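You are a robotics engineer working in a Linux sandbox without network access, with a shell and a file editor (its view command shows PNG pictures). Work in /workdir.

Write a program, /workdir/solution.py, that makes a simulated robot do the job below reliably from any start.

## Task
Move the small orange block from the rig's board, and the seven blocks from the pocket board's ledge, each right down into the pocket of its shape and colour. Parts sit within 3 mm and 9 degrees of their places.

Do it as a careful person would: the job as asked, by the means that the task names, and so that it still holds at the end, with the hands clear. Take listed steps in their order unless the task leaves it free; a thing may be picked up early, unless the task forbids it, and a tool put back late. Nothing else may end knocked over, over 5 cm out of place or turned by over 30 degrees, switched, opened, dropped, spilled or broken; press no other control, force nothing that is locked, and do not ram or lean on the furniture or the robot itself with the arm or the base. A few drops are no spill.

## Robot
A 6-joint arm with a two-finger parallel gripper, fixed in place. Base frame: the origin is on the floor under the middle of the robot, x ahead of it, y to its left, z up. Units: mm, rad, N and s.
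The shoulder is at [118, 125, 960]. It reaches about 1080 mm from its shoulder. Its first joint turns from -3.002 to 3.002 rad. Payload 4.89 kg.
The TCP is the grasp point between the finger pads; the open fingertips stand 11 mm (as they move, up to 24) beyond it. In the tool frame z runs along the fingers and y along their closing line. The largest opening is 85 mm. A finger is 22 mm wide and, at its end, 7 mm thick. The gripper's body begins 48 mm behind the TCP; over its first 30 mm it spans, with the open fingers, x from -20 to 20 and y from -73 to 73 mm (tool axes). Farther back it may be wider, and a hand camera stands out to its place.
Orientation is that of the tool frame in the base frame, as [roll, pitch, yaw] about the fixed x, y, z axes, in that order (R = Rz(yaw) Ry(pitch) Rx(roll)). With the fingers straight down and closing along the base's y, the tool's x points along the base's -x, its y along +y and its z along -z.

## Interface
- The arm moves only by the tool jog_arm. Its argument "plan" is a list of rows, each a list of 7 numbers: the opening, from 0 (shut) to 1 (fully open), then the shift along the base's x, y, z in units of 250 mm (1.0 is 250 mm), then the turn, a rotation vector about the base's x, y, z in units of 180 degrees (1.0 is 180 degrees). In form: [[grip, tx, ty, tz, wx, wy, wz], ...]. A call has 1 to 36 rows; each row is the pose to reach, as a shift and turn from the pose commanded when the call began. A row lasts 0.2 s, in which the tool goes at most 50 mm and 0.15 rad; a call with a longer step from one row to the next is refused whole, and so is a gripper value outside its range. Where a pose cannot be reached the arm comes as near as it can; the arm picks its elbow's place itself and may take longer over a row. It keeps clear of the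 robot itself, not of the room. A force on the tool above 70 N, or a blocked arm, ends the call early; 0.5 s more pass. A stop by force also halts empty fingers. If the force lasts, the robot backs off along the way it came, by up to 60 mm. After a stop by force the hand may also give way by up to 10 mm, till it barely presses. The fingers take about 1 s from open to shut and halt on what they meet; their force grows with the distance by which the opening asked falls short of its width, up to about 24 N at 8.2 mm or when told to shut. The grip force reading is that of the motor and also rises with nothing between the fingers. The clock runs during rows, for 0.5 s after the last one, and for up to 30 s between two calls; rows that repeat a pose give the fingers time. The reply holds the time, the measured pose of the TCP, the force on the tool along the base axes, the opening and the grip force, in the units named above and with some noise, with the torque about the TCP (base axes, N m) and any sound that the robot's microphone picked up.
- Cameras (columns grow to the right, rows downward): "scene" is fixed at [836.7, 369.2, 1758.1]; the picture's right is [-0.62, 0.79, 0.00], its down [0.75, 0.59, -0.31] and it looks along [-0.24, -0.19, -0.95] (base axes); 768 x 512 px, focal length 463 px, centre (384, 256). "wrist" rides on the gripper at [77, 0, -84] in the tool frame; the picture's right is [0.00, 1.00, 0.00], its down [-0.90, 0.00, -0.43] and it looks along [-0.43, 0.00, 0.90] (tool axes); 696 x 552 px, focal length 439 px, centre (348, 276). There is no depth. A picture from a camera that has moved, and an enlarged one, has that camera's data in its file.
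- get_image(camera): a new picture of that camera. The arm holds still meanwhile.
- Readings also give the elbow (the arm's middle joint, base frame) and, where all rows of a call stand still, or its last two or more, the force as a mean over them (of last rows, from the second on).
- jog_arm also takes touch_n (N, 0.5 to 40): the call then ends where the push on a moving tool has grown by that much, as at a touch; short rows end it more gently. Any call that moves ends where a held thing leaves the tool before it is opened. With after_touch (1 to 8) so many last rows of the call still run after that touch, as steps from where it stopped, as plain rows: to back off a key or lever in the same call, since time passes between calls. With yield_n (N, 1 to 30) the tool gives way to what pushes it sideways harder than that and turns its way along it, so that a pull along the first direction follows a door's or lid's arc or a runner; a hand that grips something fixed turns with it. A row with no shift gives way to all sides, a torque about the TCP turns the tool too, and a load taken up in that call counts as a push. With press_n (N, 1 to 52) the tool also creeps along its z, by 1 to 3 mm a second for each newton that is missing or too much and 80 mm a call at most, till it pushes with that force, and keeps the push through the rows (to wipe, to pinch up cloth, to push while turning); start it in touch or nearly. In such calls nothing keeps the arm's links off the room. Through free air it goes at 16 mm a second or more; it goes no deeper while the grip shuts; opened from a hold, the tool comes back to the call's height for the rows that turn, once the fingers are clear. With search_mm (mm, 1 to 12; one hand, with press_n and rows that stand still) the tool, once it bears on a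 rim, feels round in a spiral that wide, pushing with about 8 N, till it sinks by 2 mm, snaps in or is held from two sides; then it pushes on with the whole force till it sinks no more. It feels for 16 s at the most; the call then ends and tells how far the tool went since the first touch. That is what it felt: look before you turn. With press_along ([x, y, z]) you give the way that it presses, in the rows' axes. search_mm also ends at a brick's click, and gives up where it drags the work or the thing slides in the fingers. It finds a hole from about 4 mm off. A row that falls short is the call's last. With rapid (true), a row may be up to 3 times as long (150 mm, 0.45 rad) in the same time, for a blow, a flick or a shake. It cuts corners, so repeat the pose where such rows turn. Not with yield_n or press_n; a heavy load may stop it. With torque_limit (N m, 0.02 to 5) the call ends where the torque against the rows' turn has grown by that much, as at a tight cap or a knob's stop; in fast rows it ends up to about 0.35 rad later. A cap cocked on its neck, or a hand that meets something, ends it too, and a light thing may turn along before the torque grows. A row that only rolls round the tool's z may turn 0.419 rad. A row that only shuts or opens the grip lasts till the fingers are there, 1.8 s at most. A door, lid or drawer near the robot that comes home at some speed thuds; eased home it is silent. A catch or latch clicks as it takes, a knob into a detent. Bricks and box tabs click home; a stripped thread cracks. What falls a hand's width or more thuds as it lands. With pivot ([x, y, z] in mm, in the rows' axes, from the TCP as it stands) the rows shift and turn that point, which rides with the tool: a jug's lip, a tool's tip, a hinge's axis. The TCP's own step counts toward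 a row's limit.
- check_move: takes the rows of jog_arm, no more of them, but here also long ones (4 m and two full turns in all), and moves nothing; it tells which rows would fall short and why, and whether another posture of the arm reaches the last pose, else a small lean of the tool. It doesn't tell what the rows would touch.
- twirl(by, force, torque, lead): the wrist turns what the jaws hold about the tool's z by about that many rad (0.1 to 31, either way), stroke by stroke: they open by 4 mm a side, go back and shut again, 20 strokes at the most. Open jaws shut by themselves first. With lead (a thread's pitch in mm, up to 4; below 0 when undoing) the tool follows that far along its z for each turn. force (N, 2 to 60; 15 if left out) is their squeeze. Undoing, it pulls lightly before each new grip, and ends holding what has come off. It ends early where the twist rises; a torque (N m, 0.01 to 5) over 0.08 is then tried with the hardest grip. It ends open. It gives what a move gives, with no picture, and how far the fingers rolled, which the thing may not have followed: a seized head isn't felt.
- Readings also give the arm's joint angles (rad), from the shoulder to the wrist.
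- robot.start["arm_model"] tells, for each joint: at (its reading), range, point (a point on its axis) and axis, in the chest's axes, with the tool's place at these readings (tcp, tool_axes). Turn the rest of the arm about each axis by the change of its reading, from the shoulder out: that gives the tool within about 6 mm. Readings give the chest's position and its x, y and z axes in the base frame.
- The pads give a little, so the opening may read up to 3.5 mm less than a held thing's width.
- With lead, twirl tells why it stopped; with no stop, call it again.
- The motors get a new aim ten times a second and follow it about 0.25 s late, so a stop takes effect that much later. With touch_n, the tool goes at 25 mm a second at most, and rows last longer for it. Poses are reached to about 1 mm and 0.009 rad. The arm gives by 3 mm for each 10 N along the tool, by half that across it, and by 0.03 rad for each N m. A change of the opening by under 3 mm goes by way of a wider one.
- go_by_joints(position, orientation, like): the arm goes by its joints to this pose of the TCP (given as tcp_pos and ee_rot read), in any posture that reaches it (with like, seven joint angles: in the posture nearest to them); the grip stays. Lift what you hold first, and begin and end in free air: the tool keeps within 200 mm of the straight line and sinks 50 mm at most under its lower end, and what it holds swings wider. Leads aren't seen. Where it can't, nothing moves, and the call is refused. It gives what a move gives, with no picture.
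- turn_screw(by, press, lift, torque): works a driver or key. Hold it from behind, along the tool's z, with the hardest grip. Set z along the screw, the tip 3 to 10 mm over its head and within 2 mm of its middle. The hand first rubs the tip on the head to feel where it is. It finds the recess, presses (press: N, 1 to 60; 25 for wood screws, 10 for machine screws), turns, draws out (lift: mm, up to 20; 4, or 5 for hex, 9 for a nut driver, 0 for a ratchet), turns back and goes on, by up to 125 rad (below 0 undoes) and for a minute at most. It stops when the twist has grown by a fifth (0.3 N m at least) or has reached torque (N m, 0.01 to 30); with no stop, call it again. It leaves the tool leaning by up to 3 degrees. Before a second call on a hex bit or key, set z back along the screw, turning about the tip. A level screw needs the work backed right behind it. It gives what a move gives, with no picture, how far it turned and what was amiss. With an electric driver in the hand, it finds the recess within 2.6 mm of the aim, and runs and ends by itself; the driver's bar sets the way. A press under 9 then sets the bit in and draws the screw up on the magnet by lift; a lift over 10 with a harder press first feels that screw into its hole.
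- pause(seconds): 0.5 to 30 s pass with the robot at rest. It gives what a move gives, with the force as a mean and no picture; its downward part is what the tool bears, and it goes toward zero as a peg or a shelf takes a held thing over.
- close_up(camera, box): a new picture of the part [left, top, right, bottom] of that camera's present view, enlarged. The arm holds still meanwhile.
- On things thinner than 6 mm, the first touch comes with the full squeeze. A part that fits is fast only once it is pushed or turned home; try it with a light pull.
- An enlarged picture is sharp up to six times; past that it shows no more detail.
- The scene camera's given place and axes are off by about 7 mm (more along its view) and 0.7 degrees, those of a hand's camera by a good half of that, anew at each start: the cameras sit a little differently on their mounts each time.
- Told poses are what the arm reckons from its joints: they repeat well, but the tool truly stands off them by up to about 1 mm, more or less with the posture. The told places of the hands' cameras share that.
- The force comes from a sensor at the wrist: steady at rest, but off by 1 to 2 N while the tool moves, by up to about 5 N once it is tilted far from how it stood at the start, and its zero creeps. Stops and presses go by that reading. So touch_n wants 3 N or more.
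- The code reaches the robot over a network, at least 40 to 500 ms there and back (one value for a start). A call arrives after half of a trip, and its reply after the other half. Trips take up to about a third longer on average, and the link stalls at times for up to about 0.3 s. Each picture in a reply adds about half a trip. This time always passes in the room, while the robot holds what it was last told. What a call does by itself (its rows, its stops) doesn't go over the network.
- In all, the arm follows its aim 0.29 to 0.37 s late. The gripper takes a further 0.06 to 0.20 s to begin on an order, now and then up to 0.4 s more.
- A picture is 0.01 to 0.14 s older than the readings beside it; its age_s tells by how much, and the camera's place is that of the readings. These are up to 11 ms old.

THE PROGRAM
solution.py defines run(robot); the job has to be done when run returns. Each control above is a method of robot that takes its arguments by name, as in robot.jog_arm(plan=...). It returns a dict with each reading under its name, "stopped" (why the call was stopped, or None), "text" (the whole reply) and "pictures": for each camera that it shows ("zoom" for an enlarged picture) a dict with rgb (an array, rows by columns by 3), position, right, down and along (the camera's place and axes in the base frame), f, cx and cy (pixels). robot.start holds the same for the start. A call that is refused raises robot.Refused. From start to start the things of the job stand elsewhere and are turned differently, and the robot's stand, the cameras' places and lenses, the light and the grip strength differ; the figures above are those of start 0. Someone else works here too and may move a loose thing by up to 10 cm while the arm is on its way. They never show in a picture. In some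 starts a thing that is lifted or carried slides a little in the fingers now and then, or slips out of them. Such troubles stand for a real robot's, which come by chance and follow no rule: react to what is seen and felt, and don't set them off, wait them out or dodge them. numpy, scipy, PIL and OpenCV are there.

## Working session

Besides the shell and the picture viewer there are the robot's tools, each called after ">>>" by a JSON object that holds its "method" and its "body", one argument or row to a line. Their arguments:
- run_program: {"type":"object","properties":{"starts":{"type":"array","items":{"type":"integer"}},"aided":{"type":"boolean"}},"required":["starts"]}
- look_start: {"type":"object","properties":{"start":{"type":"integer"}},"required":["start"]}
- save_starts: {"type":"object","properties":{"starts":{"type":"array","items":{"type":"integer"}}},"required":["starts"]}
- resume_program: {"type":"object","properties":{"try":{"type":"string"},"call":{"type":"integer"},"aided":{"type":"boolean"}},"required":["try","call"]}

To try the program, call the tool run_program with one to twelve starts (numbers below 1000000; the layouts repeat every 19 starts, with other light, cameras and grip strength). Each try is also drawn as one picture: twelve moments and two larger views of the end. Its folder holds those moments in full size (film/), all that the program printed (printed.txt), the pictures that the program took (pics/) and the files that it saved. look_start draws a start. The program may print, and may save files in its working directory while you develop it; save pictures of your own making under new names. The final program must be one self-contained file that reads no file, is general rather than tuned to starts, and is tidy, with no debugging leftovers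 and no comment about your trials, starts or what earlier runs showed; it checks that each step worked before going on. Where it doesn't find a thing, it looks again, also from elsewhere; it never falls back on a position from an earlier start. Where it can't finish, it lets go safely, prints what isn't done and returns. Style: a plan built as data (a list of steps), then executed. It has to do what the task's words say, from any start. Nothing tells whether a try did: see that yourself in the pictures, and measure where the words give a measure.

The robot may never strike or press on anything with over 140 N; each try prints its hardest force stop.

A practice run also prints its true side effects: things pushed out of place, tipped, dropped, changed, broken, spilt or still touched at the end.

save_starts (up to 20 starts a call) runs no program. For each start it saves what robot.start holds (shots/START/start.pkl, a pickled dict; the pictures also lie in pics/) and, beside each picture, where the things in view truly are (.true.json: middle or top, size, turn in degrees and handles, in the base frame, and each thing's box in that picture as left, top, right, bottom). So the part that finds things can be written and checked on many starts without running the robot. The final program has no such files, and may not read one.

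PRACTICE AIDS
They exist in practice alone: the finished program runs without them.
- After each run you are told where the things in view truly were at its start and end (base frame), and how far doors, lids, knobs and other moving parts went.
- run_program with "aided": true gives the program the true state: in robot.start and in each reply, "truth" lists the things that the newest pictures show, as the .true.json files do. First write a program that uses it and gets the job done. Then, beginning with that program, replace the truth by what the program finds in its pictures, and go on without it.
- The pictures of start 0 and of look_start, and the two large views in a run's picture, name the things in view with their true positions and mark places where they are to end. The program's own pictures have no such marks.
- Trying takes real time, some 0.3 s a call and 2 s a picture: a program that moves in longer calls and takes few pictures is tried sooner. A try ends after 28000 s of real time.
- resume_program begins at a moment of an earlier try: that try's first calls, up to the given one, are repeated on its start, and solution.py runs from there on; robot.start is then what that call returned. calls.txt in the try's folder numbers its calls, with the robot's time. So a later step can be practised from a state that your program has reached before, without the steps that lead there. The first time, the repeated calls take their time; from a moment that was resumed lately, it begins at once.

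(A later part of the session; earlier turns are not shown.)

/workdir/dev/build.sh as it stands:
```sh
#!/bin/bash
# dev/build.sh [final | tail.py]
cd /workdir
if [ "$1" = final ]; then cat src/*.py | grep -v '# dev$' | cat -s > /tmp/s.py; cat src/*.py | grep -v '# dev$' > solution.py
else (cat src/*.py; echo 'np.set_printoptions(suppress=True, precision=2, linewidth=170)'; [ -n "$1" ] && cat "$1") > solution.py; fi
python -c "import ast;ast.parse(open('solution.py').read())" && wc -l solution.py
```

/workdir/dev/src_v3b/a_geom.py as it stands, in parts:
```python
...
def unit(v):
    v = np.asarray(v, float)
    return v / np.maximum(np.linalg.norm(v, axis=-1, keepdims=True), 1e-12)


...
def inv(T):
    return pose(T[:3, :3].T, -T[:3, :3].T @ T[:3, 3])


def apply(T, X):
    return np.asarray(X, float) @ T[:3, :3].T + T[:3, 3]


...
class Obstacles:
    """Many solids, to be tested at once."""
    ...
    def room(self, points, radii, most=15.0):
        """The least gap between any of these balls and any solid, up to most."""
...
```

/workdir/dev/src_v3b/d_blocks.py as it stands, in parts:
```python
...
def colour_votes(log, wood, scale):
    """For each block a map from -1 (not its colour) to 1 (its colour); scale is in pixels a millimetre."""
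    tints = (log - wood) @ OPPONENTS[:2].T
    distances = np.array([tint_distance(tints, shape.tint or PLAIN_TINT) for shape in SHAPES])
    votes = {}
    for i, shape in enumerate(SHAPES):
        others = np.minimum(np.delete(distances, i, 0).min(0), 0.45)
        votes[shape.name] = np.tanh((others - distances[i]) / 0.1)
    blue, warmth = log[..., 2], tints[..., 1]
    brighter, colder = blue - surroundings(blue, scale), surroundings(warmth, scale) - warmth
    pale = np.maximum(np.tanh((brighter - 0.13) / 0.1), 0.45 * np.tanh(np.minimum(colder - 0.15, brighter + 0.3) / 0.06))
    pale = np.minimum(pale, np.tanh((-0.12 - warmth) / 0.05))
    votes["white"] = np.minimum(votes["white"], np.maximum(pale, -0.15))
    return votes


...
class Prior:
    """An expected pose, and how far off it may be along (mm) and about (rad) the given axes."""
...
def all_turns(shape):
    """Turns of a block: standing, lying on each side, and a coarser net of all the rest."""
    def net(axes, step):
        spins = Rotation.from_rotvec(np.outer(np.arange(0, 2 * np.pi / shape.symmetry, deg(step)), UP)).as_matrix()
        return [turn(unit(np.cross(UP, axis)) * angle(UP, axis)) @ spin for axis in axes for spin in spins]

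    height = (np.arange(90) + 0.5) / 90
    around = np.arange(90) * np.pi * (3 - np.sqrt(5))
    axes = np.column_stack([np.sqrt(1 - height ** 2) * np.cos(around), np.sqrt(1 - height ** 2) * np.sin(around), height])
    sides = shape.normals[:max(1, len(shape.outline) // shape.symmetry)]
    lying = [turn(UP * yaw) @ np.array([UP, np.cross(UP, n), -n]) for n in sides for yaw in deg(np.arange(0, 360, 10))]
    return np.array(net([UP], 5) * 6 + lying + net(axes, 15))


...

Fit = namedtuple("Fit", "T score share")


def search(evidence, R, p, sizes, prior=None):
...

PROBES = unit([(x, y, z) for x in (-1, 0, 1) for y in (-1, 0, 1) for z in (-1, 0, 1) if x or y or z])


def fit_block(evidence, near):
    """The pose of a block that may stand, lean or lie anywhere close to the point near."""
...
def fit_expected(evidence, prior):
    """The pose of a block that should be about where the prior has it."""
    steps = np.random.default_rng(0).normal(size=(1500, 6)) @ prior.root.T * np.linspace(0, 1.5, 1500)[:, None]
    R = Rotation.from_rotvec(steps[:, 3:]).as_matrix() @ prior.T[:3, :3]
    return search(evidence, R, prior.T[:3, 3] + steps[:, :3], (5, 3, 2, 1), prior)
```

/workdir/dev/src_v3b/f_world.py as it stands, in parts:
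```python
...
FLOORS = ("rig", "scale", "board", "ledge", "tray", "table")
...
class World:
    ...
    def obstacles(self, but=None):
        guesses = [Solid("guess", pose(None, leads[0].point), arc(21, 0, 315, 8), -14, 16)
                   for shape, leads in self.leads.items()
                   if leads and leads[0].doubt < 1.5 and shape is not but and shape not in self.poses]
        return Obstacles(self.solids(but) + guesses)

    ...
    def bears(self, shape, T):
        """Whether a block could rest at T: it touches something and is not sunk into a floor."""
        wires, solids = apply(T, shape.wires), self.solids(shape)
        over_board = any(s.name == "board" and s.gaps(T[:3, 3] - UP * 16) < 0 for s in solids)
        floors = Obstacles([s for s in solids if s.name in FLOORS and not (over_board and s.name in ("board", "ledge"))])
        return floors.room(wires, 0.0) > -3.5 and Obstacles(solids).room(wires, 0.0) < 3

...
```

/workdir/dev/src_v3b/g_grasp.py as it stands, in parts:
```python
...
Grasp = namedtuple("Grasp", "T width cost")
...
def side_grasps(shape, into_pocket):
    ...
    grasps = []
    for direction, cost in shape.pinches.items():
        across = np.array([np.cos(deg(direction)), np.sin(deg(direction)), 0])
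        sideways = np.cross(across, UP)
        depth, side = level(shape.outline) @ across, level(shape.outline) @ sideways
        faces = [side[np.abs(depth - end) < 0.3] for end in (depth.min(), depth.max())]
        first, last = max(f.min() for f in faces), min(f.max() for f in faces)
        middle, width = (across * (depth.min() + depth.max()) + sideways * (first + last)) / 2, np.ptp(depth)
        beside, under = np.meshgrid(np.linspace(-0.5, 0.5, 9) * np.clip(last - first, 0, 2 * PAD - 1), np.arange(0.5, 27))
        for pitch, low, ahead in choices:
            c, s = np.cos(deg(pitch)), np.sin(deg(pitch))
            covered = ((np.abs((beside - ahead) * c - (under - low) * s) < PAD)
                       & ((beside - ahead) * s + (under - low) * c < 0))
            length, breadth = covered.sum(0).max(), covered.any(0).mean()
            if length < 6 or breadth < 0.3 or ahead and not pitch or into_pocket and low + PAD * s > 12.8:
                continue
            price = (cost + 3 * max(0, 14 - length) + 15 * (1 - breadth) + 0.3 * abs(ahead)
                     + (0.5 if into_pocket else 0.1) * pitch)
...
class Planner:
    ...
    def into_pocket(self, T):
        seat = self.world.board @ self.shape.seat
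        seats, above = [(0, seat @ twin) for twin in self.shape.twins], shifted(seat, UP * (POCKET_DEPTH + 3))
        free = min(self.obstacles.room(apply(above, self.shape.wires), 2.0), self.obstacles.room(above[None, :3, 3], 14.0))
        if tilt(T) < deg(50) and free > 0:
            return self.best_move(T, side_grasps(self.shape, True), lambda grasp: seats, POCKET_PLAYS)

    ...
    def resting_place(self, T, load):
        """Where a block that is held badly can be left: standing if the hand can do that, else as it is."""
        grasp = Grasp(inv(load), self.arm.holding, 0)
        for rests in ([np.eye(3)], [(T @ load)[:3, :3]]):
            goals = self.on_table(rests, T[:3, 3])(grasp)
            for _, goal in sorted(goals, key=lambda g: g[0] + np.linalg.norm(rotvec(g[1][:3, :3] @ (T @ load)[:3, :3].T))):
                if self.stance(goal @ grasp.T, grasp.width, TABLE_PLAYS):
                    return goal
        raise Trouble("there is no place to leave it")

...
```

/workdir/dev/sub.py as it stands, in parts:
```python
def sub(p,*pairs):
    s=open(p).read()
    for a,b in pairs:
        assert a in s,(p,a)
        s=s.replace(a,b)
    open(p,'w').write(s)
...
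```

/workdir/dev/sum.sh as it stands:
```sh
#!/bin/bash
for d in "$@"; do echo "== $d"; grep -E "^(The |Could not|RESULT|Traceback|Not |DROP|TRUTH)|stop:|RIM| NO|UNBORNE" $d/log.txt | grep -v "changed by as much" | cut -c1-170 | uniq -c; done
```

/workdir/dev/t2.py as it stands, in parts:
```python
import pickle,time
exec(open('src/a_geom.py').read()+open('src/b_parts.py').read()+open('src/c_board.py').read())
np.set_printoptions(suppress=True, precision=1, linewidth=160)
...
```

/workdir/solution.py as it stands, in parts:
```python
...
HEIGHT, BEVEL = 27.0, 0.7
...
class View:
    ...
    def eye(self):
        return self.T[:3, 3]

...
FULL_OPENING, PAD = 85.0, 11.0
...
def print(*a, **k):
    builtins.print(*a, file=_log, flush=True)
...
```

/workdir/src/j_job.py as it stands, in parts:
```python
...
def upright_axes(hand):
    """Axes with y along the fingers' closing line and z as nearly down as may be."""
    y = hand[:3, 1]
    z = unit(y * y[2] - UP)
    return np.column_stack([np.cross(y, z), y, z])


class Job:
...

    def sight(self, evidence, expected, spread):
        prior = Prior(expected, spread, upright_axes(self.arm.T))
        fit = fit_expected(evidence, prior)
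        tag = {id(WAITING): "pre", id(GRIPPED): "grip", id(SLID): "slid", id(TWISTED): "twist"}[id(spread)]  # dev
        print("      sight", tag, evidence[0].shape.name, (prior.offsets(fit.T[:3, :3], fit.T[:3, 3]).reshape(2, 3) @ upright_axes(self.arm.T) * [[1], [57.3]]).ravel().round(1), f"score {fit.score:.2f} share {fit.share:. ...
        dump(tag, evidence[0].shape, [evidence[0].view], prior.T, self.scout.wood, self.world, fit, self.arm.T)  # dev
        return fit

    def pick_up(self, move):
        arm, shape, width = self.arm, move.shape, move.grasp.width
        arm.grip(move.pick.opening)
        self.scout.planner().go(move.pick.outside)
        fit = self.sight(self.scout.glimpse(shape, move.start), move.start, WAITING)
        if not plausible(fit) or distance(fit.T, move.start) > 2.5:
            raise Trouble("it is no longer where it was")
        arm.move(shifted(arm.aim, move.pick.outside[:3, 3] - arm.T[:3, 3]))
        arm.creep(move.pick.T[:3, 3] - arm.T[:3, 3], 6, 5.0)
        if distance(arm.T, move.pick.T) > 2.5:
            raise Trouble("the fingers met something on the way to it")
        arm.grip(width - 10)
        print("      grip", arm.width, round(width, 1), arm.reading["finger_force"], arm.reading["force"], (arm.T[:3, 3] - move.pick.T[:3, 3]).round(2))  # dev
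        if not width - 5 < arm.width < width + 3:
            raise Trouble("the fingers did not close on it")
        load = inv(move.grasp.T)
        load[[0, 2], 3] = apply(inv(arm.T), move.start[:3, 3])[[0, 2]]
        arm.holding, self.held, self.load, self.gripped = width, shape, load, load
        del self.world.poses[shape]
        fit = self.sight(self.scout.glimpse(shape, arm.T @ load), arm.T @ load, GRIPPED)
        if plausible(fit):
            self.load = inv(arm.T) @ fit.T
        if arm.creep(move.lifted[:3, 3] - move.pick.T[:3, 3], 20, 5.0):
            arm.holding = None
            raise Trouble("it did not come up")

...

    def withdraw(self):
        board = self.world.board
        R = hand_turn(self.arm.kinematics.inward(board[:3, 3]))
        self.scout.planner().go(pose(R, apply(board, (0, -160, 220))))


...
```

```bash
cd /workdir; dev/sum.sh runs/017*
```

```text
== runs/017_start1
      1 DROP moved green [-225. -176.   -3.] ->believed [-212. -156.   -2.]
      1 The green block: it is no longer where it was.
      1 DROP moved blue [-168. -183.   -3.] ->believed [-238. -189.   -2.]
      1 The blue block: it is no longer where it was.
      1 DROP red [-118.  -70.   38.]
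      1 The red block: the block left the fingers.
      1 DROP moved purple [-17. -82.   3.] ->believed [ -66. -104.    4.]
      1 The purple block: it is no longer where it was.
      1 DROP moved white [  38. -179.   -3.] ->believed [  39. -120.   -2.]
      1 The white block: it is no longer where it was.
      1 DROP pink [   3. -129.   37.]
      1 The pink block: the block left the fingers.
      1 TRUTH [('orange', 0), ('green', 0), ('blue', 0), ('red', 0), ('yellow', 0), ('purple', 0), ('pink', 180)]
      1 RESULT seated 8 real 705s cpu 44
== runs/017_start10
      1 DROP moved green [-239. -192.   -3.] ->believed [-248. -208.   -2.]
      1 The green block: it is no longer where it was.
      1 DROP green [-189. -162.   34.]
      1 The green block: the block left the fingers.
      1 DROP blue [27.  8. 41.]
      1 The blue block: the block left the fingers.
      1 DROP red [-139. -127.   36.]
      1 The red block: the block left the fingers.
      1 DROP pink [ 21. -78.  38.]
      1 The pink block: the block left the fingers.
      1 TRUTH [('orange', 0), ('green', 0), ('blue', 0), ('red', 0), ('yellow', 0), ('purple', 0), ('white', 0), ('pink', 0)]
      1 RESULT seated 8 real 705s cpu 49
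== runs/017_start14
      1 DROP orange [-28.  25.  73.]
      1 The orange block: the block left the fingers.
      1 DROP blue [ -7. -27.  40.]
      1 The blue block: the block left the fingers.
      1 DROP red [-136. -177.   35.]
      1 The red block: the block left the fingers.
      1 DROP yellow [-33. -42.  39.]
      1 The yellow block: the block left the fingers.
      1 DROP purple [ 62. -52.  40.]
      1 The purple block: the block left the fingers.
      1    fit purple [ 83.9 -24.   -5.2] tilt 34 score -0.20 share 0.65 NO UNBORNE
      1 The purple block: it sits badly between the fingers.
      1       down off [-0.23 -0.12  0.  ] end [0.13 0.32 9.63] [-0.3, 0.1, 0.8] RIM
      1       stop: stopped in row 3: it sank and bears again, or is held from two sides; the commanded pose is now the measured one 20.1 None
      1       felt [-0.15 -0.   -0.26] [0.0, 0.1, 1.7] time_s: 523.2 tcp_pos: [636.9, 350.8, 804.3] ee_rot: [3.142, 0.01, 1.302] force: [0.0, 0.1, 1.7] mean force: [-0.75, 0.04, 
      1 TRUTH [('orange', 0), ('green', 0), ('blue', 0), ('red', 0), ('yellow', 0), ('purple', 0), ('white', 0), ('pink', 0)]
      1 RESULT seated 8 real 673s cpu 43
== runs/017_start35
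      1 DROP blue [38. 11. 41.]
      1 The blue block: the block left the fingers.
      1 DROP moved red [ -54. -166.   -2.] ->believed [ -65. -261.   -2.]
      1 The red block: it is no longer where it was.
      1    fit red [ -62.6 -248.9  -29.4] tilt 82 score -0.61 share 0.03 NO UNBORNE
      1       down off [ 0.45 -0.55  0.  ] end [ 0.49 -0.29 10.68] [-0.4, 0.4, 0.6] RIM
      1       stop: stopped in row 3: it sank and bears again, or is held from two sides; the commanded pose is now the measured one 22.0 None
      1       felt [ 0.01 -0.32  0.46] [0.1, 0.8, 0.4] time_s: 401.6 tcp_pos: [684.6, 302.6, 803.8] ee_rot: [3.135, 0.012, -0.776] force: [0.1, 0.8, 0.4] mean force: [-1.61, 0.54
      1 Could not seat the white block: it is awkward to grip, so it waits till the others are out of the way.
      1 DROP white [  37. -140.   20.]
      1 The white block: the block left the fingers.
      1       down off [-0.01  0.04  0.  ] end [ 0.14 -0.42 10.64] [0.1, 0.5, -0.4] RIM
      1       stop: stopped in row 3: it sank and bears again, or is held from two sides; the commanded pose is now the measured one 17.9 None
      1       felt [-0.3  -0.91  0.53] [0.6, 2.0, 0.8] time_s: 552.6 tcp_pos: [598.4, 460.6, 803.2] ee_rot: [-3.129, -0.012, -0.763] force: [0.6, 2.0, 0.8] mean force: [-1.04, -0
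      1 TRUTH [('orange', 0), ('green', 0), ('blue', 0), ('red', 0), ('yellow', 0), ('purple', 0), ('white', 180), ('pink', 0)]
      1 RESULT seated 8 real 697s cpu 41
== runs/017_start4
      1    fit white [  97.7 -112.1   39.6] tilt 18 score -0.19 share 0.20 NO UNBORNE
      1    fit white [135.8 -26.4  11.9] tilt 41 score 0.20 share 0.34 NO UNBORNE
      1    fit white [177.2 -35.4  27.8] tilt 64 score 0.92 share 0.34 NO UNBORNE
      1    fit white [106.4 -88.8 -21.2] tilt 87 score 0.12 share 0.34 NO UNBORNE
      1 DROP green [  9. -40.  61.]
      1 The green block: the block left the fingers.
      1 DROP moved blue [-220.  -92.    3.] ->believed [-217. -145.   -2.]
      1 The blue block: it is no longer where it was.
      1 DROP blue [-143.  -62.   39.]
      1 The blue block: the block left the fingers.
      1 DROP purple [ 84. -26.  43.]
      1 The purple block: the block left the fingers.
      1    fit purple [ 84.5 -23.9  -6.6] tilt 24 score -0.38 share 0.69 NO UNBORNE
      1 DROP moved white [  65. -185.   -3.] ->believed [  55. -196.   -2.]
      1 The white block: it is no longer where it was.
      1       down off [-0.13  0.17  0.  ] end [ 0.63 -0.07  9.64] [-1.0, -0.8, 1.4] RIM
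      1       stop: stopped in row 3: it sank and bears again, or is held from two sides; the commanded pose is now the measured one 20.0 None
      1       felt [ 0.17  0.12 -0.36] [-0.2, -0.6, 1.8] time_s: 539.9 tcp_pos: [636.5, 280.1, 803.4] ee_rot: [3.14, 0.002, 1.302] force: [-0.2, -0.6, 1.8] mean force: [-1.89, -1
      1 TRUTH [('orange', 0), ('green', 0), ('blue', 0), ('red', 0), ('yellow', 0), ('purple', 180), ('white', 0), ('pink', 0)]
      1 RESULT seated 8 real 706s cpu 48
== runs/017_start7
      1 DROP orange [-28.  26.  83.]
      1 The orange block: the block left the fingers.
      1 DROP green [  0. -47.  61.]
      1 The green block: the block left the fingers.
      1    fit green [ 30.1 -23.9  -7.1] tilt 28 score -0.21 share 0.59 NO UNBORNE
      1 DROP moved blue [-193.  -98.    3.] ->believed [-194.  -83.    4.]
      1 The blue block: it is no longer where it was.
      1 DROP moved red [-126. -175.   -3.] ->believed [ -86. -153.   -2.]
      1 The red block: it is no longer where it was.
      1 DROP moved yellow [ -48. -186.   -3.] ->believed [ -56. -220.   -2.]
      1 The yellow block: it is no longer where it was.
      1 DROP white [ -38. -122.   36.]
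      1 The white block: the block left the fingers.
      1 DROP moved pink [  98. -193.   -3.] ->believed [ 136. -134.   -2.]
      1 The pink block: it is no longer where it was.
      1 TRUTH [('orange', 0), ('green', 0), ('blue', 0), ('red', 0), ('yellow', 0), ('purple', 0), ('white', 0), ('pink', 0)]
      1 RESULT seated 8 real 769s cpu 49
```

```bash
cd /workdir && dev/build.sh final && awk 'length>120{print FILENAME": "FNR": "length}' solution.py; python -m pyflakes solution.py 2>&1 | head; python - <<'EOF'
import ast,re,collections
s=open('solution.py').read(); t=ast.parse(s)
names=collections.Counter(re.findall(r'[A-Za-z_]\w*',s))
for n in ast.walk(t):
    if isinstance(n,(ast.FunctionDef,ast.ClassDef)) and names[n.name]<2: print('unused def',n.name)
    if isinstance(n,ast.Name) and isinstance(n.ctx,ast.Store) and names[n.id]<2: print('unused name',n.id,n.lineno)
    if isinstance(n,ast.Attribute) and isinstance(n.ctx,ast.Store) and names[n.attr]<2: print('unused attr',n.attr,n.lineno)
for f in ast.walk(t):
    if isinstance(f,ast.FunctionDef):
        st={n.id for n in ast.walk(f) if isinstance(n,ast.Name) and isinstance(n.ctx,ast.Store)}|{a.arg for a in f.args.args}
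        ld={n.id for n in ast.walk(f) if isinstance(n,ast.Name) and isinstance(n.ctx,ast.Load)}
        for x in st-ld-{'_','self'}: print('unused local',f.name,x)
EOF
grep -n "#" solution.py; grep -n "print" solution.py; cat runs/017_start35/printed.txt
```

```text
1594 solution.py
solution.py: 426: 121
solution.py: 597: 122
solution.py: 852: 121
solution.py: 895: 122
solution.py: 993: 123
solution.py: 1041: 123
python3.13: No module named pyflakes
unused def run
19:# ---------------------------------------------------------------- geometry
156:# ---------------------------------------------------------------- the parts
157:# The board's frame: origin in the middle of its top, x along it, y away from the ledge.
223:# ---------------------------------------------------------------- pictures
283:# ---------------------------------------------------------------- the pocket board
397:# ---------------------------------------------------------------- blocks in pictures
673:# ---------------------------------------------------------------- the arm's geometry
780:# ---------------------------------------------------------------- what stands on the bench
871:# ---------------------------------------------------------------- grasps and ways
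1105:# ---------------------------------------------------------------- moving and taking pictures
1191:# ---------------------------------------------------------------- finding things
1389:# ---------------------------------------------------------------- the job
1391:# How far a block may be from where it is expected: mm along, then rad about, the hand's upright axes.
1396:# The ways in which a carried block may have shifted, each with the lead that its fit needs to be believed.
1284:        print("The rig's place is known from the scene camera only.")
1443:                print(f"The {shape.name} block: {trouble}.")
1585:            print(f"Done: {step.name}.")
1587:            print(f"Could not {step.name}: {trouble}.")
1594:    print("Not in their pockets: " + ", ".join(left) + "." if left else "All the blocks are in their pockets.")
seated 8
```

```bash
cd /workdir && grep -h -B12 -A14 "sits badly" runs/017_start14/log.txt | cut -c1-150; grep -h -A9 "DROP pink" runs/017_start1/log.txt | cut -c1-150;  grep -h -A9 "DROP purple" runs/017_start4/log.txt | cut -c1-150; grep -h -A12 "DROP white" runs/017_start35/log.txt | cut -c1-150
```

```text
      sight grip purple [ 0.  -0.3  0.1 -0.4 -0.2 -0.3] score 1.25 share 0.92
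DROP purple [ 62. -52.  40.]
The purple block: the block left the fingers.
   fit purple [ 83.9 -24.   -5.2] tilt 34 score -0.20 share 0.65 NO UNBORNE
   fit purple [ -13.  -113.4   -1.3] tilt 71 score 1.46 share 0.88  
   move purple w 28.0 cost 22 80 pitch -47 -> 62 open 40 flip False t=385
      sight pre purple [-0.3 -0.   0.1  0.1  1.7 -0.3] score 0.86 share 0.98
      grip 28.1 28.0 34.0 [-0.4, -0.4, 2.9] [ 0.22 -0.27 -0.25]
      sight grip purple [-0.2 -0.4 -0.3  0.1  1.3 -1.4] score -0.24 share 0.89
      sight slid purple [ 0.1  0.4 -4.8  0.1 -0.9  0.4] score 0.39 share 0.54
      sight grip purple [ 2.1 -0.  -0.4 -0.3 -0.2  0.2] score 0.44 share 0.52
      sight twist purple [ 3.5  0.3  1.3  0.6 -1.7  0.7] score 0.75 share 0.87
The purple block: it sits badly between the fingers.
      sight slid purple [-0.   0.   0.1  0.3  0.1  0.2] score 0.88 share 0.97
      sight grip purple [-0.1  0.   0.   0.3  0.1  0.2] score 0.88 share 0.97
      sight twist purple [-0.1 -0.  -0.1  0.4  0.3  0.3] score 0.88 share 0.97
      sight slid purple [-0.  -0.1 -0.1  0.2 -0.1 -0.1] score 0.83 share 0.98
      sight grip purple [ 0.  -0.1 -0.   0.2 -0.1 -0.1] score 0.83 share 0.98
      sight twist purple [-1.1 -0.4 -2.1 -0.1  2.5 -0.3] score 0.82 share 0.94
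      down off [ 0.22 -0.07  0.  ] end [-0.12  0.17 -1.34] [-0.5, -0.3, 1.0] 
   fit purple [ -40.8 -169.3   -2.7] tilt 1 score 1.36 share 0.94  
   move purple w 22.0 cost 6 12 pitch -1 -> 0 open 40 flip False t=425
      sight pre purple [-0.   0.2  0.   0.3 -0.3 -0.1] score 1.38 share 0.99
      grip 21.9 22.0 33.7 [0.0, 0.1, 0.1] [0.86 0.59 0.42]
      sight grip purple [-0.2 -0.2  0.1 -0.  -0.2 -0.5] score 1.19 share 0.72
      sight slid purple [ 0.   0.1  0.4 -0.1 -0.1 -0. ] score 1.22 share 0.83
      sight grip purple [ 0.2  0.1  0.1 -0.1 -0.1 -0. ] score 1.19 share 0.82
DROP pink [   3. -129.   37.]
The pink block: the block left the fingers.
   fit pink [  40.3 -138.4   -6.4] tilt 89 score 1.68 share 0.91  
   move pink w 29.9 cost 25 57 pitch -43 -> 48 open 48 flip False t=502
      sight pre pink [-0.3  0.3  0.   0.1  1.3  0. ] score 1.26 share 0.98
      grip 30.0 29.9 21.5 [-0.1, 2.9, -0.9] [ 0.97 -0.15  0.4 ]
      sight grip pink [-0.2  0.3 -0.4  0.1  1.1  0.6] score 1.23 share 0.93
      sight slid pink [ 0.1  0.   0.8 -0.  -0.8  0.1] score 1.10 share 0.94
      sight grip pink [-0.1  0.   0.   0.   0.1  0. ] score 1.08 share 0.92
      sight twist pink [ 0.4  0.1  1.8 -0.  -1.4  0.2] score 1.13 share 0.95
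DROP purple [ 84. -26.  43.]
The purple block: the block left the fingers.
   fit purple [ 84.5 -23.9  -6.6] tilt 24 score -0.38 share 0.69 NO UNBORNE
   fit purple [ 186.4 -106.1   -5. ] tilt 88 score 1.58 share 0.95  
   move purple w 28.0 cost 22 60 pitch -30 -> 62 open 46 flip False t=375
      sight pre purple [-0.5 -0.   0.2  0.1  0.3 -0. ] score 1.40 share 0.96
      grip 28.0 28.0 33.0 [1.0, -1.3, 1.7] [0.27 0.2  0.12]
      sight grip purple [-0.5  0.  -0.3  0.3  1.6  1. ] score 1.14 share 0.87
      sight slid purple [-0.  -0.1  4.1  0.1  1.   0.1] score 1.08 share 0.85
      sight grip purple [-1.2 -0.1  0.3 -0.   1.2 -0.3] score 0.83 share 0.63
DROP white [  37. -140.   20.]
The white block: the block left the fingers.
   fit white [  70.1 -165.8   -2.5] tilt 1 score 1.04 share 0.79  
   move white w 18.0 cost 6 12 pitch -1 -> 0 open 36 flip False t=516
      sight pre white [ 0.   0.2 -0.  -0.  -0.5  0. ] score 0.96 share 0.98
      grip 17.9 18.0 39.9 [0.0, 1.0, 0.0] [-0.88 -0.19 -0.57]
      sight grip white [ 0.   0.5 -0.   0.2 -0.5 -0.1] score 0.46 share 0.86
      sight slid white [-0.  -0.1 -0.2  0.1 -0.1 -0.3] score 0.80 share 0.90
      sight grip white [-0.1 -0.1 -0.   0.1  0.2 -0.3] score 0.80 share 0.87
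      sight twist white [-0.9 -0.1  0.9  0.1  3.3 -0.4] score 0.82 share 0.93
      sight slid white [-0.   0.1 -0.4  0.1 -0.   0. ] score 0.72 share 0.89
      sight grip white [-0.2  0.1 -0.1  0.1  0.  -0.1] score 0.72 share 0.90
      sight twist white [-0.9  0.   0.7  0.1  3.4 -0.2] score 0.71 share 0.92
```

```bash
cd /workdir && python - <<'EOF'
exec(open('dev/sub.py').read())
sub('src/d_blocks.py',
("""    pale = np.maximum(np.tanh((brighter - 0.13) / 0.1), 0.45 * np.tanh(np.minimum(colder - 0.15, brighter + 0.3) / 0.06))
    pale = np.minimum(pale, np.tanh((-0.12 - warmth) / 0.05))
""","""    lit, shaded = np.tanh((brighter - 0.13) / 0.1), 0.45 * np.tanh(np.minimum(colder - 0.15, brighter + 0.3) / 0.06)
    pale = np.minimum(np.maximum(lit, shaded), np.tanh((-0.12 - warmth) / 0.05))
"""),
("""    around = np.arange(90) * np.pi * (3 - np.sqrt(5))
    axes = np.column_stack([np.sqrt(1 - height ** 2) * np.cos(around), np.sqrt(1 - height ** 2) * np.sin(around), height])
""","""    around, radius = np.arange(90) * np.pi * (3 - np.sqrt(5)), np.sqrt(1 - height ** 2)
    axes = np.column_stack([radius * np.cos(around), radius * np.sin(around), height])
"""),
("""

PROBES = unit([(x, y, z) for x in (-1, 0, 1) for y in (-1, 0, 1) for z in (-1, 0, 1) if x or y or z])
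""",""),
("""Fit = namedtuple("Fit", "T score share")
""","""Fit = namedtuple("Fit", "T score share")
PROBES = unit([way for way in product((-1, 0, 1), repeat=3) if any(way)])
"""))
sub('src/f_world.py',
("""        floors = Obstacles([s for s in solids if s.name in FLOORS and not (over_board and s.name in ("board", "ledge"))])
""","""        hollow = ("board", "ledge") if over_board else ()
        floors = Obstacles([s for s in solids if s.name in FLOORS and s.name not in hollow])
"""))
sub('src/g_grasp.py',
("""        beside, under = np.meshgrid(np.linspace(-0.5, 0.5, 9) * np.clip(last - first, 0, 2 * PAD - 1), np.arange(0.5, 27))
""","""        span = np.clip(last - first, 0, 2 * PAD - 1)
        beside, under = np.meshgrid(np.linspace(-0.5, 0.5, 9) * span, np.arange(0.5, HEIGHT))
"""),
("""        free = min(self.obstacles.room(apply(above, self.shape.wires), 2.0), self.obstacles.room(above[None, :3, 3], 14.0))
""","""        free = min(self.obstacles.room(apply(above, self.shape.wires), 2.0),
                   self.obstacles.room(above[None, :3, 3], 14.0))
"""),
("""        grasp = Grasp(inv(load), self.arm.holding, 0)
        for rests in ([np.eye(3)], [(T @ load)[:3, :3]]):
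""","""        grasp, R = Grasp(inv(load), self.arm.holding, 0), (T @ load)[:3, :3]
        for rests in ([np.eye(3)], [R]):
"""),
("g[1][:3, :3] @ (T @ load)[:3, :3].T","g[1][:3, :3] @ R.T"))
sub('src/j_job.py',
("""    def sight(self, evidence, expected, spread):
        prior = Prior(expected, spread, upright_axes(self.arm.T))
        fit = fit_expected(evidence, prior)
""","""    def sight(self, evidence, expected, spread):
        \"\"\"Fits a block that should be at the pose expected, give or take the spread.\"\"\"
        prior = Prior(expected, spread, upright_axes(self.arm.T))
        fit = fit_expected(evidence, prior)  # dev
"""),
("""self.world, fit, self.arm.T)  # dev
        return fit
""","""self.world, fit, self.arm.T)  # dev
        return fit  # dev
        return fit_expected(evidence, prior)
"""),
("""# How far a block may be from where it is expected: mm along, then rad about, the hand's upright axes.
""","""# How far a block may be from where it is expected: mm along, then rad about, the hand's upright axes.
"""),
("""    def pick_up(self, move):
""","""    def pick_up(self, move):
        \"\"\"Checks that the block is still there, grips it and lifts it clear.\"\"\"
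"""),
("""    def withdraw(self):
""","""    def withdraw(self):
        \"\"\"Takes the hand up and away from the board.\"\"\"
"""))
s=open('src/a_geom.py').read()
open('src/a_geom.py','w').write('''"""Puts eight shaped blocks into their pockets.

The scene camera finds the pocket board. The hand's camera is calibrated on the pockets' rims, then finds and measures
each block, checks how it sits between the fingers, and checks it in its pocket. Units are mm, rad and N.
"""
'''+s)
EOF
dev/build.sh final && awk 'length>120{print FILENAME": "FNR": "length}' solution.py; grep -n "dev\b\|dump\|traceback\|open(" solution.py; sed -n '/^# -* the job/,$p' solution.py; cp -r src dev/src_v4; cp solution.py dev/final_v4.py
```

```text
1602 solution.py
# ---------------------------------------------------------------- the job

# How far a block may be from where it is expected: mm along, then rad about, the hand's upright axes.
WAITING = [1.5, 1.5, 0.5, 0.03, 0.03, 0.06]
GRIPPED = [0.6, 0.5, 0.4, 0.015, 0.025, 0.04]
SLID = [0.3, 0.5, 4, 0.015, 0.03, 0.04]
TWISTED = [4, 0.7, 5, 0.02, 0.3, 0.1]
# The ways in which a carried block may have shifted, each with the lead that its fit needs to be believed.
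SHIFTS = [(SLID, 0.0), (GRIPPED, 0.15), (TWISTED, 0.35)]
AWKWARD = 45


def upright_axes(hand):
    """Axes with y along the fingers' closing line and z as nearly down as may be."""
    y = hand[:3, 1]
    z = unit(y * y[2] - UP)
    return np.column_stack([np.cross(y, z), y, z])


class Job:
    """Moves the blocks. While one is held, load is its pose in the tool's frame and gripped what that was at first."""

    def __init__(self, robot):
        self.arm = Arm(robot)
        self.scout = Scout(self.arm)
        self.held = self.load = self.gripped = None

    @property
    def world(self):
        return self.scout.world

    def is_seated(self, shape):
        return self.world is not None and self.world.is_seated(shape)

    def seat(self, shape, patient):
        """Brings a block into its pocket, if need be by way of the open table; if patient, only the easy way."""
        for attempt in range(6):
            T = self.scout.locate(shape)
            if self.is_seated(shape):
                return
            planner = self.scout.planner(shape)
            move = planner.into_pocket(T)
            if patient and attempt == 0 and (move is None or move.cost > AWKWARD):
                raise Trouble("it is awkward to grip, so it waits till the others are out of the way")
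            if move is None and planner.stands_free(T):
                raise Trouble("the way into its pocket is not free")
            move = move or planner.stand_up(T) or planner.roll_over(T)
            if move is None:
                raise Trouble("the hand can't get at it")
            self.scout.checked = False
            try:
                self.pick_up(move)
                self.put_down(move.goal)
            except Trouble as trouble:
                print(f"The {shape.name} block: {trouble}.")
                self.world.misses.append(move.pick.T)
                self.let_go()
            if self.is_seated(shape):
                return
        raise Trouble("it did not go in")

    def sight(self, evidence, expected, spread):
        """Fits a block that should be at the pose expected, give or take the spread."""
        prior = Prior(expected, spread, upright_axes(self.arm.T))
        return fit_expected(evidence, prior)

    def pick_up(self, move):
        """Checks that the block is still there, grips it and lifts it clear."""
        arm, shape, width = self.arm, move.shape, move.grasp.width
        arm.grip(move.pick.opening)
        self.scout.planner().go(move.pick.outside)
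        fit = self.sight(self.scout.glimpse(shape, move.start), move.start, WAITING)
        if not plausible(fit) or distance(fit.T, move.start) > 2.5:
            raise Trouble("it is no longer where it was")
        arm.move(shifted(arm.aim, move.pick.outside[:3, 3] - arm.T[:3, 3]))
        arm.creep(move.pick.T[:3, 3] - arm.T[:3, 3], 6, 5.0)
        if distance(arm.T, move.pick.T) > 2.5:
            raise Trouble("the fingers met something on the way to it")
        arm.grip(width - 10)
        if not width - 5 < arm.width < width + 3:
            raise Trouble("the fingers did not close on it")
        load = inv(move.grasp.T)
        load[[0, 2], 3] = apply(inv(arm.T), move.start[:3, 3])[[0, 2]]
        arm.holding, self.held, self.load, self.gripped = width, shape, load, load
        del self.world.poses[shape]
        fit = self.sight(self.scout.glimpse(shape, arm.T @ load), arm.T @ load, GRIPPED)
        if plausible(fit):
            self.load = inv(arm.T) @ fit.T
        if arm.creep(move.lifted[:3, 3] - move.pick.T[:3, 3], 20, 5.0):
            arm.holding = None
            raise Trouble("it did not come up")

    def look_at_load(self):
        """Measures anew how the block sits between the fingers; gives how far its corners have moved."""
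        arm, before, options = self.arm, self.load, []
        evidence = self.scout.glimpse(self.held, arm.T @ before)
        for spread, lead in SHIFTS:
            fit = self.sight(evidence, arm.T @ before, spread)
            load = inv(arm.T) @ fit.T
            drawn_in = self.gripped[2, 3] - load[2, 3]
            if plausible(fit) and drawn_in < 3:
                options.append((fit.score + fit.share - lead, load))
        if not options:
            raise Trouble("it can't be made out between the fingers")
        self.load = max(options, key=lambda option: option[0])[1]
        return np.linalg.norm(apply(self.load, self.held.corners) - apply(before, self.held.corners), axis=1).max()

    def put_down(self, goal):
        """Lowers the held block to its goal, in its pocket or on the table, and lets it go."""
        arm, shape, planner = self.arm, self.held, self.scout.planner(self.held)
        sunk = POCKET_DEPTH if distance(goal, self.world.board @ shape.seat) < 1 else 0.0
        spare, plays, beyond, push = (3.0, POCKET_PLAYS, 3.0, 10) if sunk else (0.5, TABLE_PLAYS, 1.0, 4)
        foot = (0, 0, -HEIGHT / 2)

        def hand_for(height):
            return shifted(goal, UP * height) @ inv(self.load)

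        def height():
            return (arm.T @ self.load)[2, 3] - goal[2, 3]

        planner.go(hand_for(sunk + 28), self.load)
        self.look_at_load()
        for spiral in (2.5, 4.0, 4.0):
            for _ in range(3):
                place = planner.stance(hand_for(spare), arm.holding, plays)
                if place is None:
                    raise Trouble("it sits badly between the fingers")
                arm.move(hand_for(sunk + 4), 15.0)
                if self.look_at_load() < 1.5:
                    break
            for _ in range(2):
                off = level(apply(goal, foot) - apply(arm.T @ self.load, foot))
                if np.linalg.norm(off) > 0.25:
                    arm.move(shifted(arm.aim, off))
            arm.creep(-UP * (height() + beyond), push, 1.5)
            if sunk and 5 <= height() < sunk + 3:
                arm.feel(spiral)
            if height() < 5:
                break
            arm.creep(UP * (sunk + 4 - height()), 20, 3.0)
        else:
            raise Trouble("it would not go down")
        self.held = None
        self.world.poses[shape] = goal
        arm.grip(place.opening)
        arm.move(shifted(arm.aim, place.outside[:3, 3] - place.T[:3, 3]), 12.0)
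        if sunk:
            self.scout.check_pocket(shape, self.scout.glimpse(shape, goal))

    def let_go(self):
        """Sets down what is held, opens the hand and draws it back."""
        arm = self.arm
        if arm.holds:
            with suppress(Trouble):
                arm.creep(UP * 25, 20, 5.0)
                return self.put_down(self.scout.planner(self.held).resting_place(arm.T, self.load))
        if arm.holds:
            with suppress(Trouble):
                arm.creep(UP * (self.world.board[2, 3] + TABLE_Z - self.held.bottom(arm.T @ self.load) - 8), 4, 3.0)
        if self.held:
            self.world.lose(self.held, self.world.under((arm.T @ self.load)[:3, 3]))
        self.held = None
        arm.grip(max(arm.opening, arm.width + 8))
        outside = self.scout.planner().way_out(arm.T, arm.opening)
        arm.creep(UP * BACK_OFF if outside is None else outside[:3, 3] - arm.T[:3, 3], 15, 5.0)

    def withdraw(self):
        """Takes the hand up and away from the board."""
        board = self.world.board
        R = hand_turn(self.arm.kinematics.inward(board[:3, 3]))
        self.scout.planner().go(pose(R, apply(board, (0, -160, 220))))


Step = namedtuple("Step", "name action skip vital", defaults=(lambda: False, False))


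def make_plan(job):
    """The steps in their order. The later rounds take up what the earlier ones have left."""
    scout = job.scout
    plan = [Step("find the pocket board", scout.find_board, vital=True),
            Step("measure the pocket board", scout.calibrate, vital=True),
            Step("look over the table", scout.survey),
            Step("find the rig", scout.find_rig)]
    plan += [Step(f"find the {shape.name} block", partial(scout.locate, shape)) for shape in SHAPES if not shape.tint]
    for patient in (True, False, False, False):
        plan += [Step(f"seat the {shape.name} block", partial(job.seat, shape, patient and shape.name != "orange"),
                      partial(job.is_seated, shape)) for shape in SHAPES]
        plan += [Step("check the pockets", scout.check_pockets, lambda: scout.checked)] * (not patient)
    return plan + [Step("take the hand away", job.withdraw)]


def run(robot):
    job = Job(robot)
    for step in make_plan(job):
        if step.skip():
            continue
        try:
            step.action()
            print(f"Done: {step.name}.")
        except Exception as trouble:
            print(f"Could not {step.name}: {trouble}.")
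            if step.vital:
                break
            if job.held:
                with suppress(Exception):
                    job.let_go()
    left = [shape.name for shape in SHAPES if not job.is_seated(shape)]
    print("Not in their pockets: " + ", ".join(left) + "." if left else "All the blocks are in their pockets.")
```

```bash
cd /workdir; python -c "
import random; random.seed(5)
print([19*random.randrange(100,50000)+l for l in (5,8,11,16,18,13,17,2,9,0)]); print([19*random.randrange(100,50000)+l for l in (1,3,4,6,7,10,12,14,15)])"
```

```text
[777523, 319968, 925558, 448340, 861649, 923204, 813806, 661886, 38009, 581685]
[312000, 809992, 66466, 197207, 142868, 464845, 585972, 308935, 476022]
```

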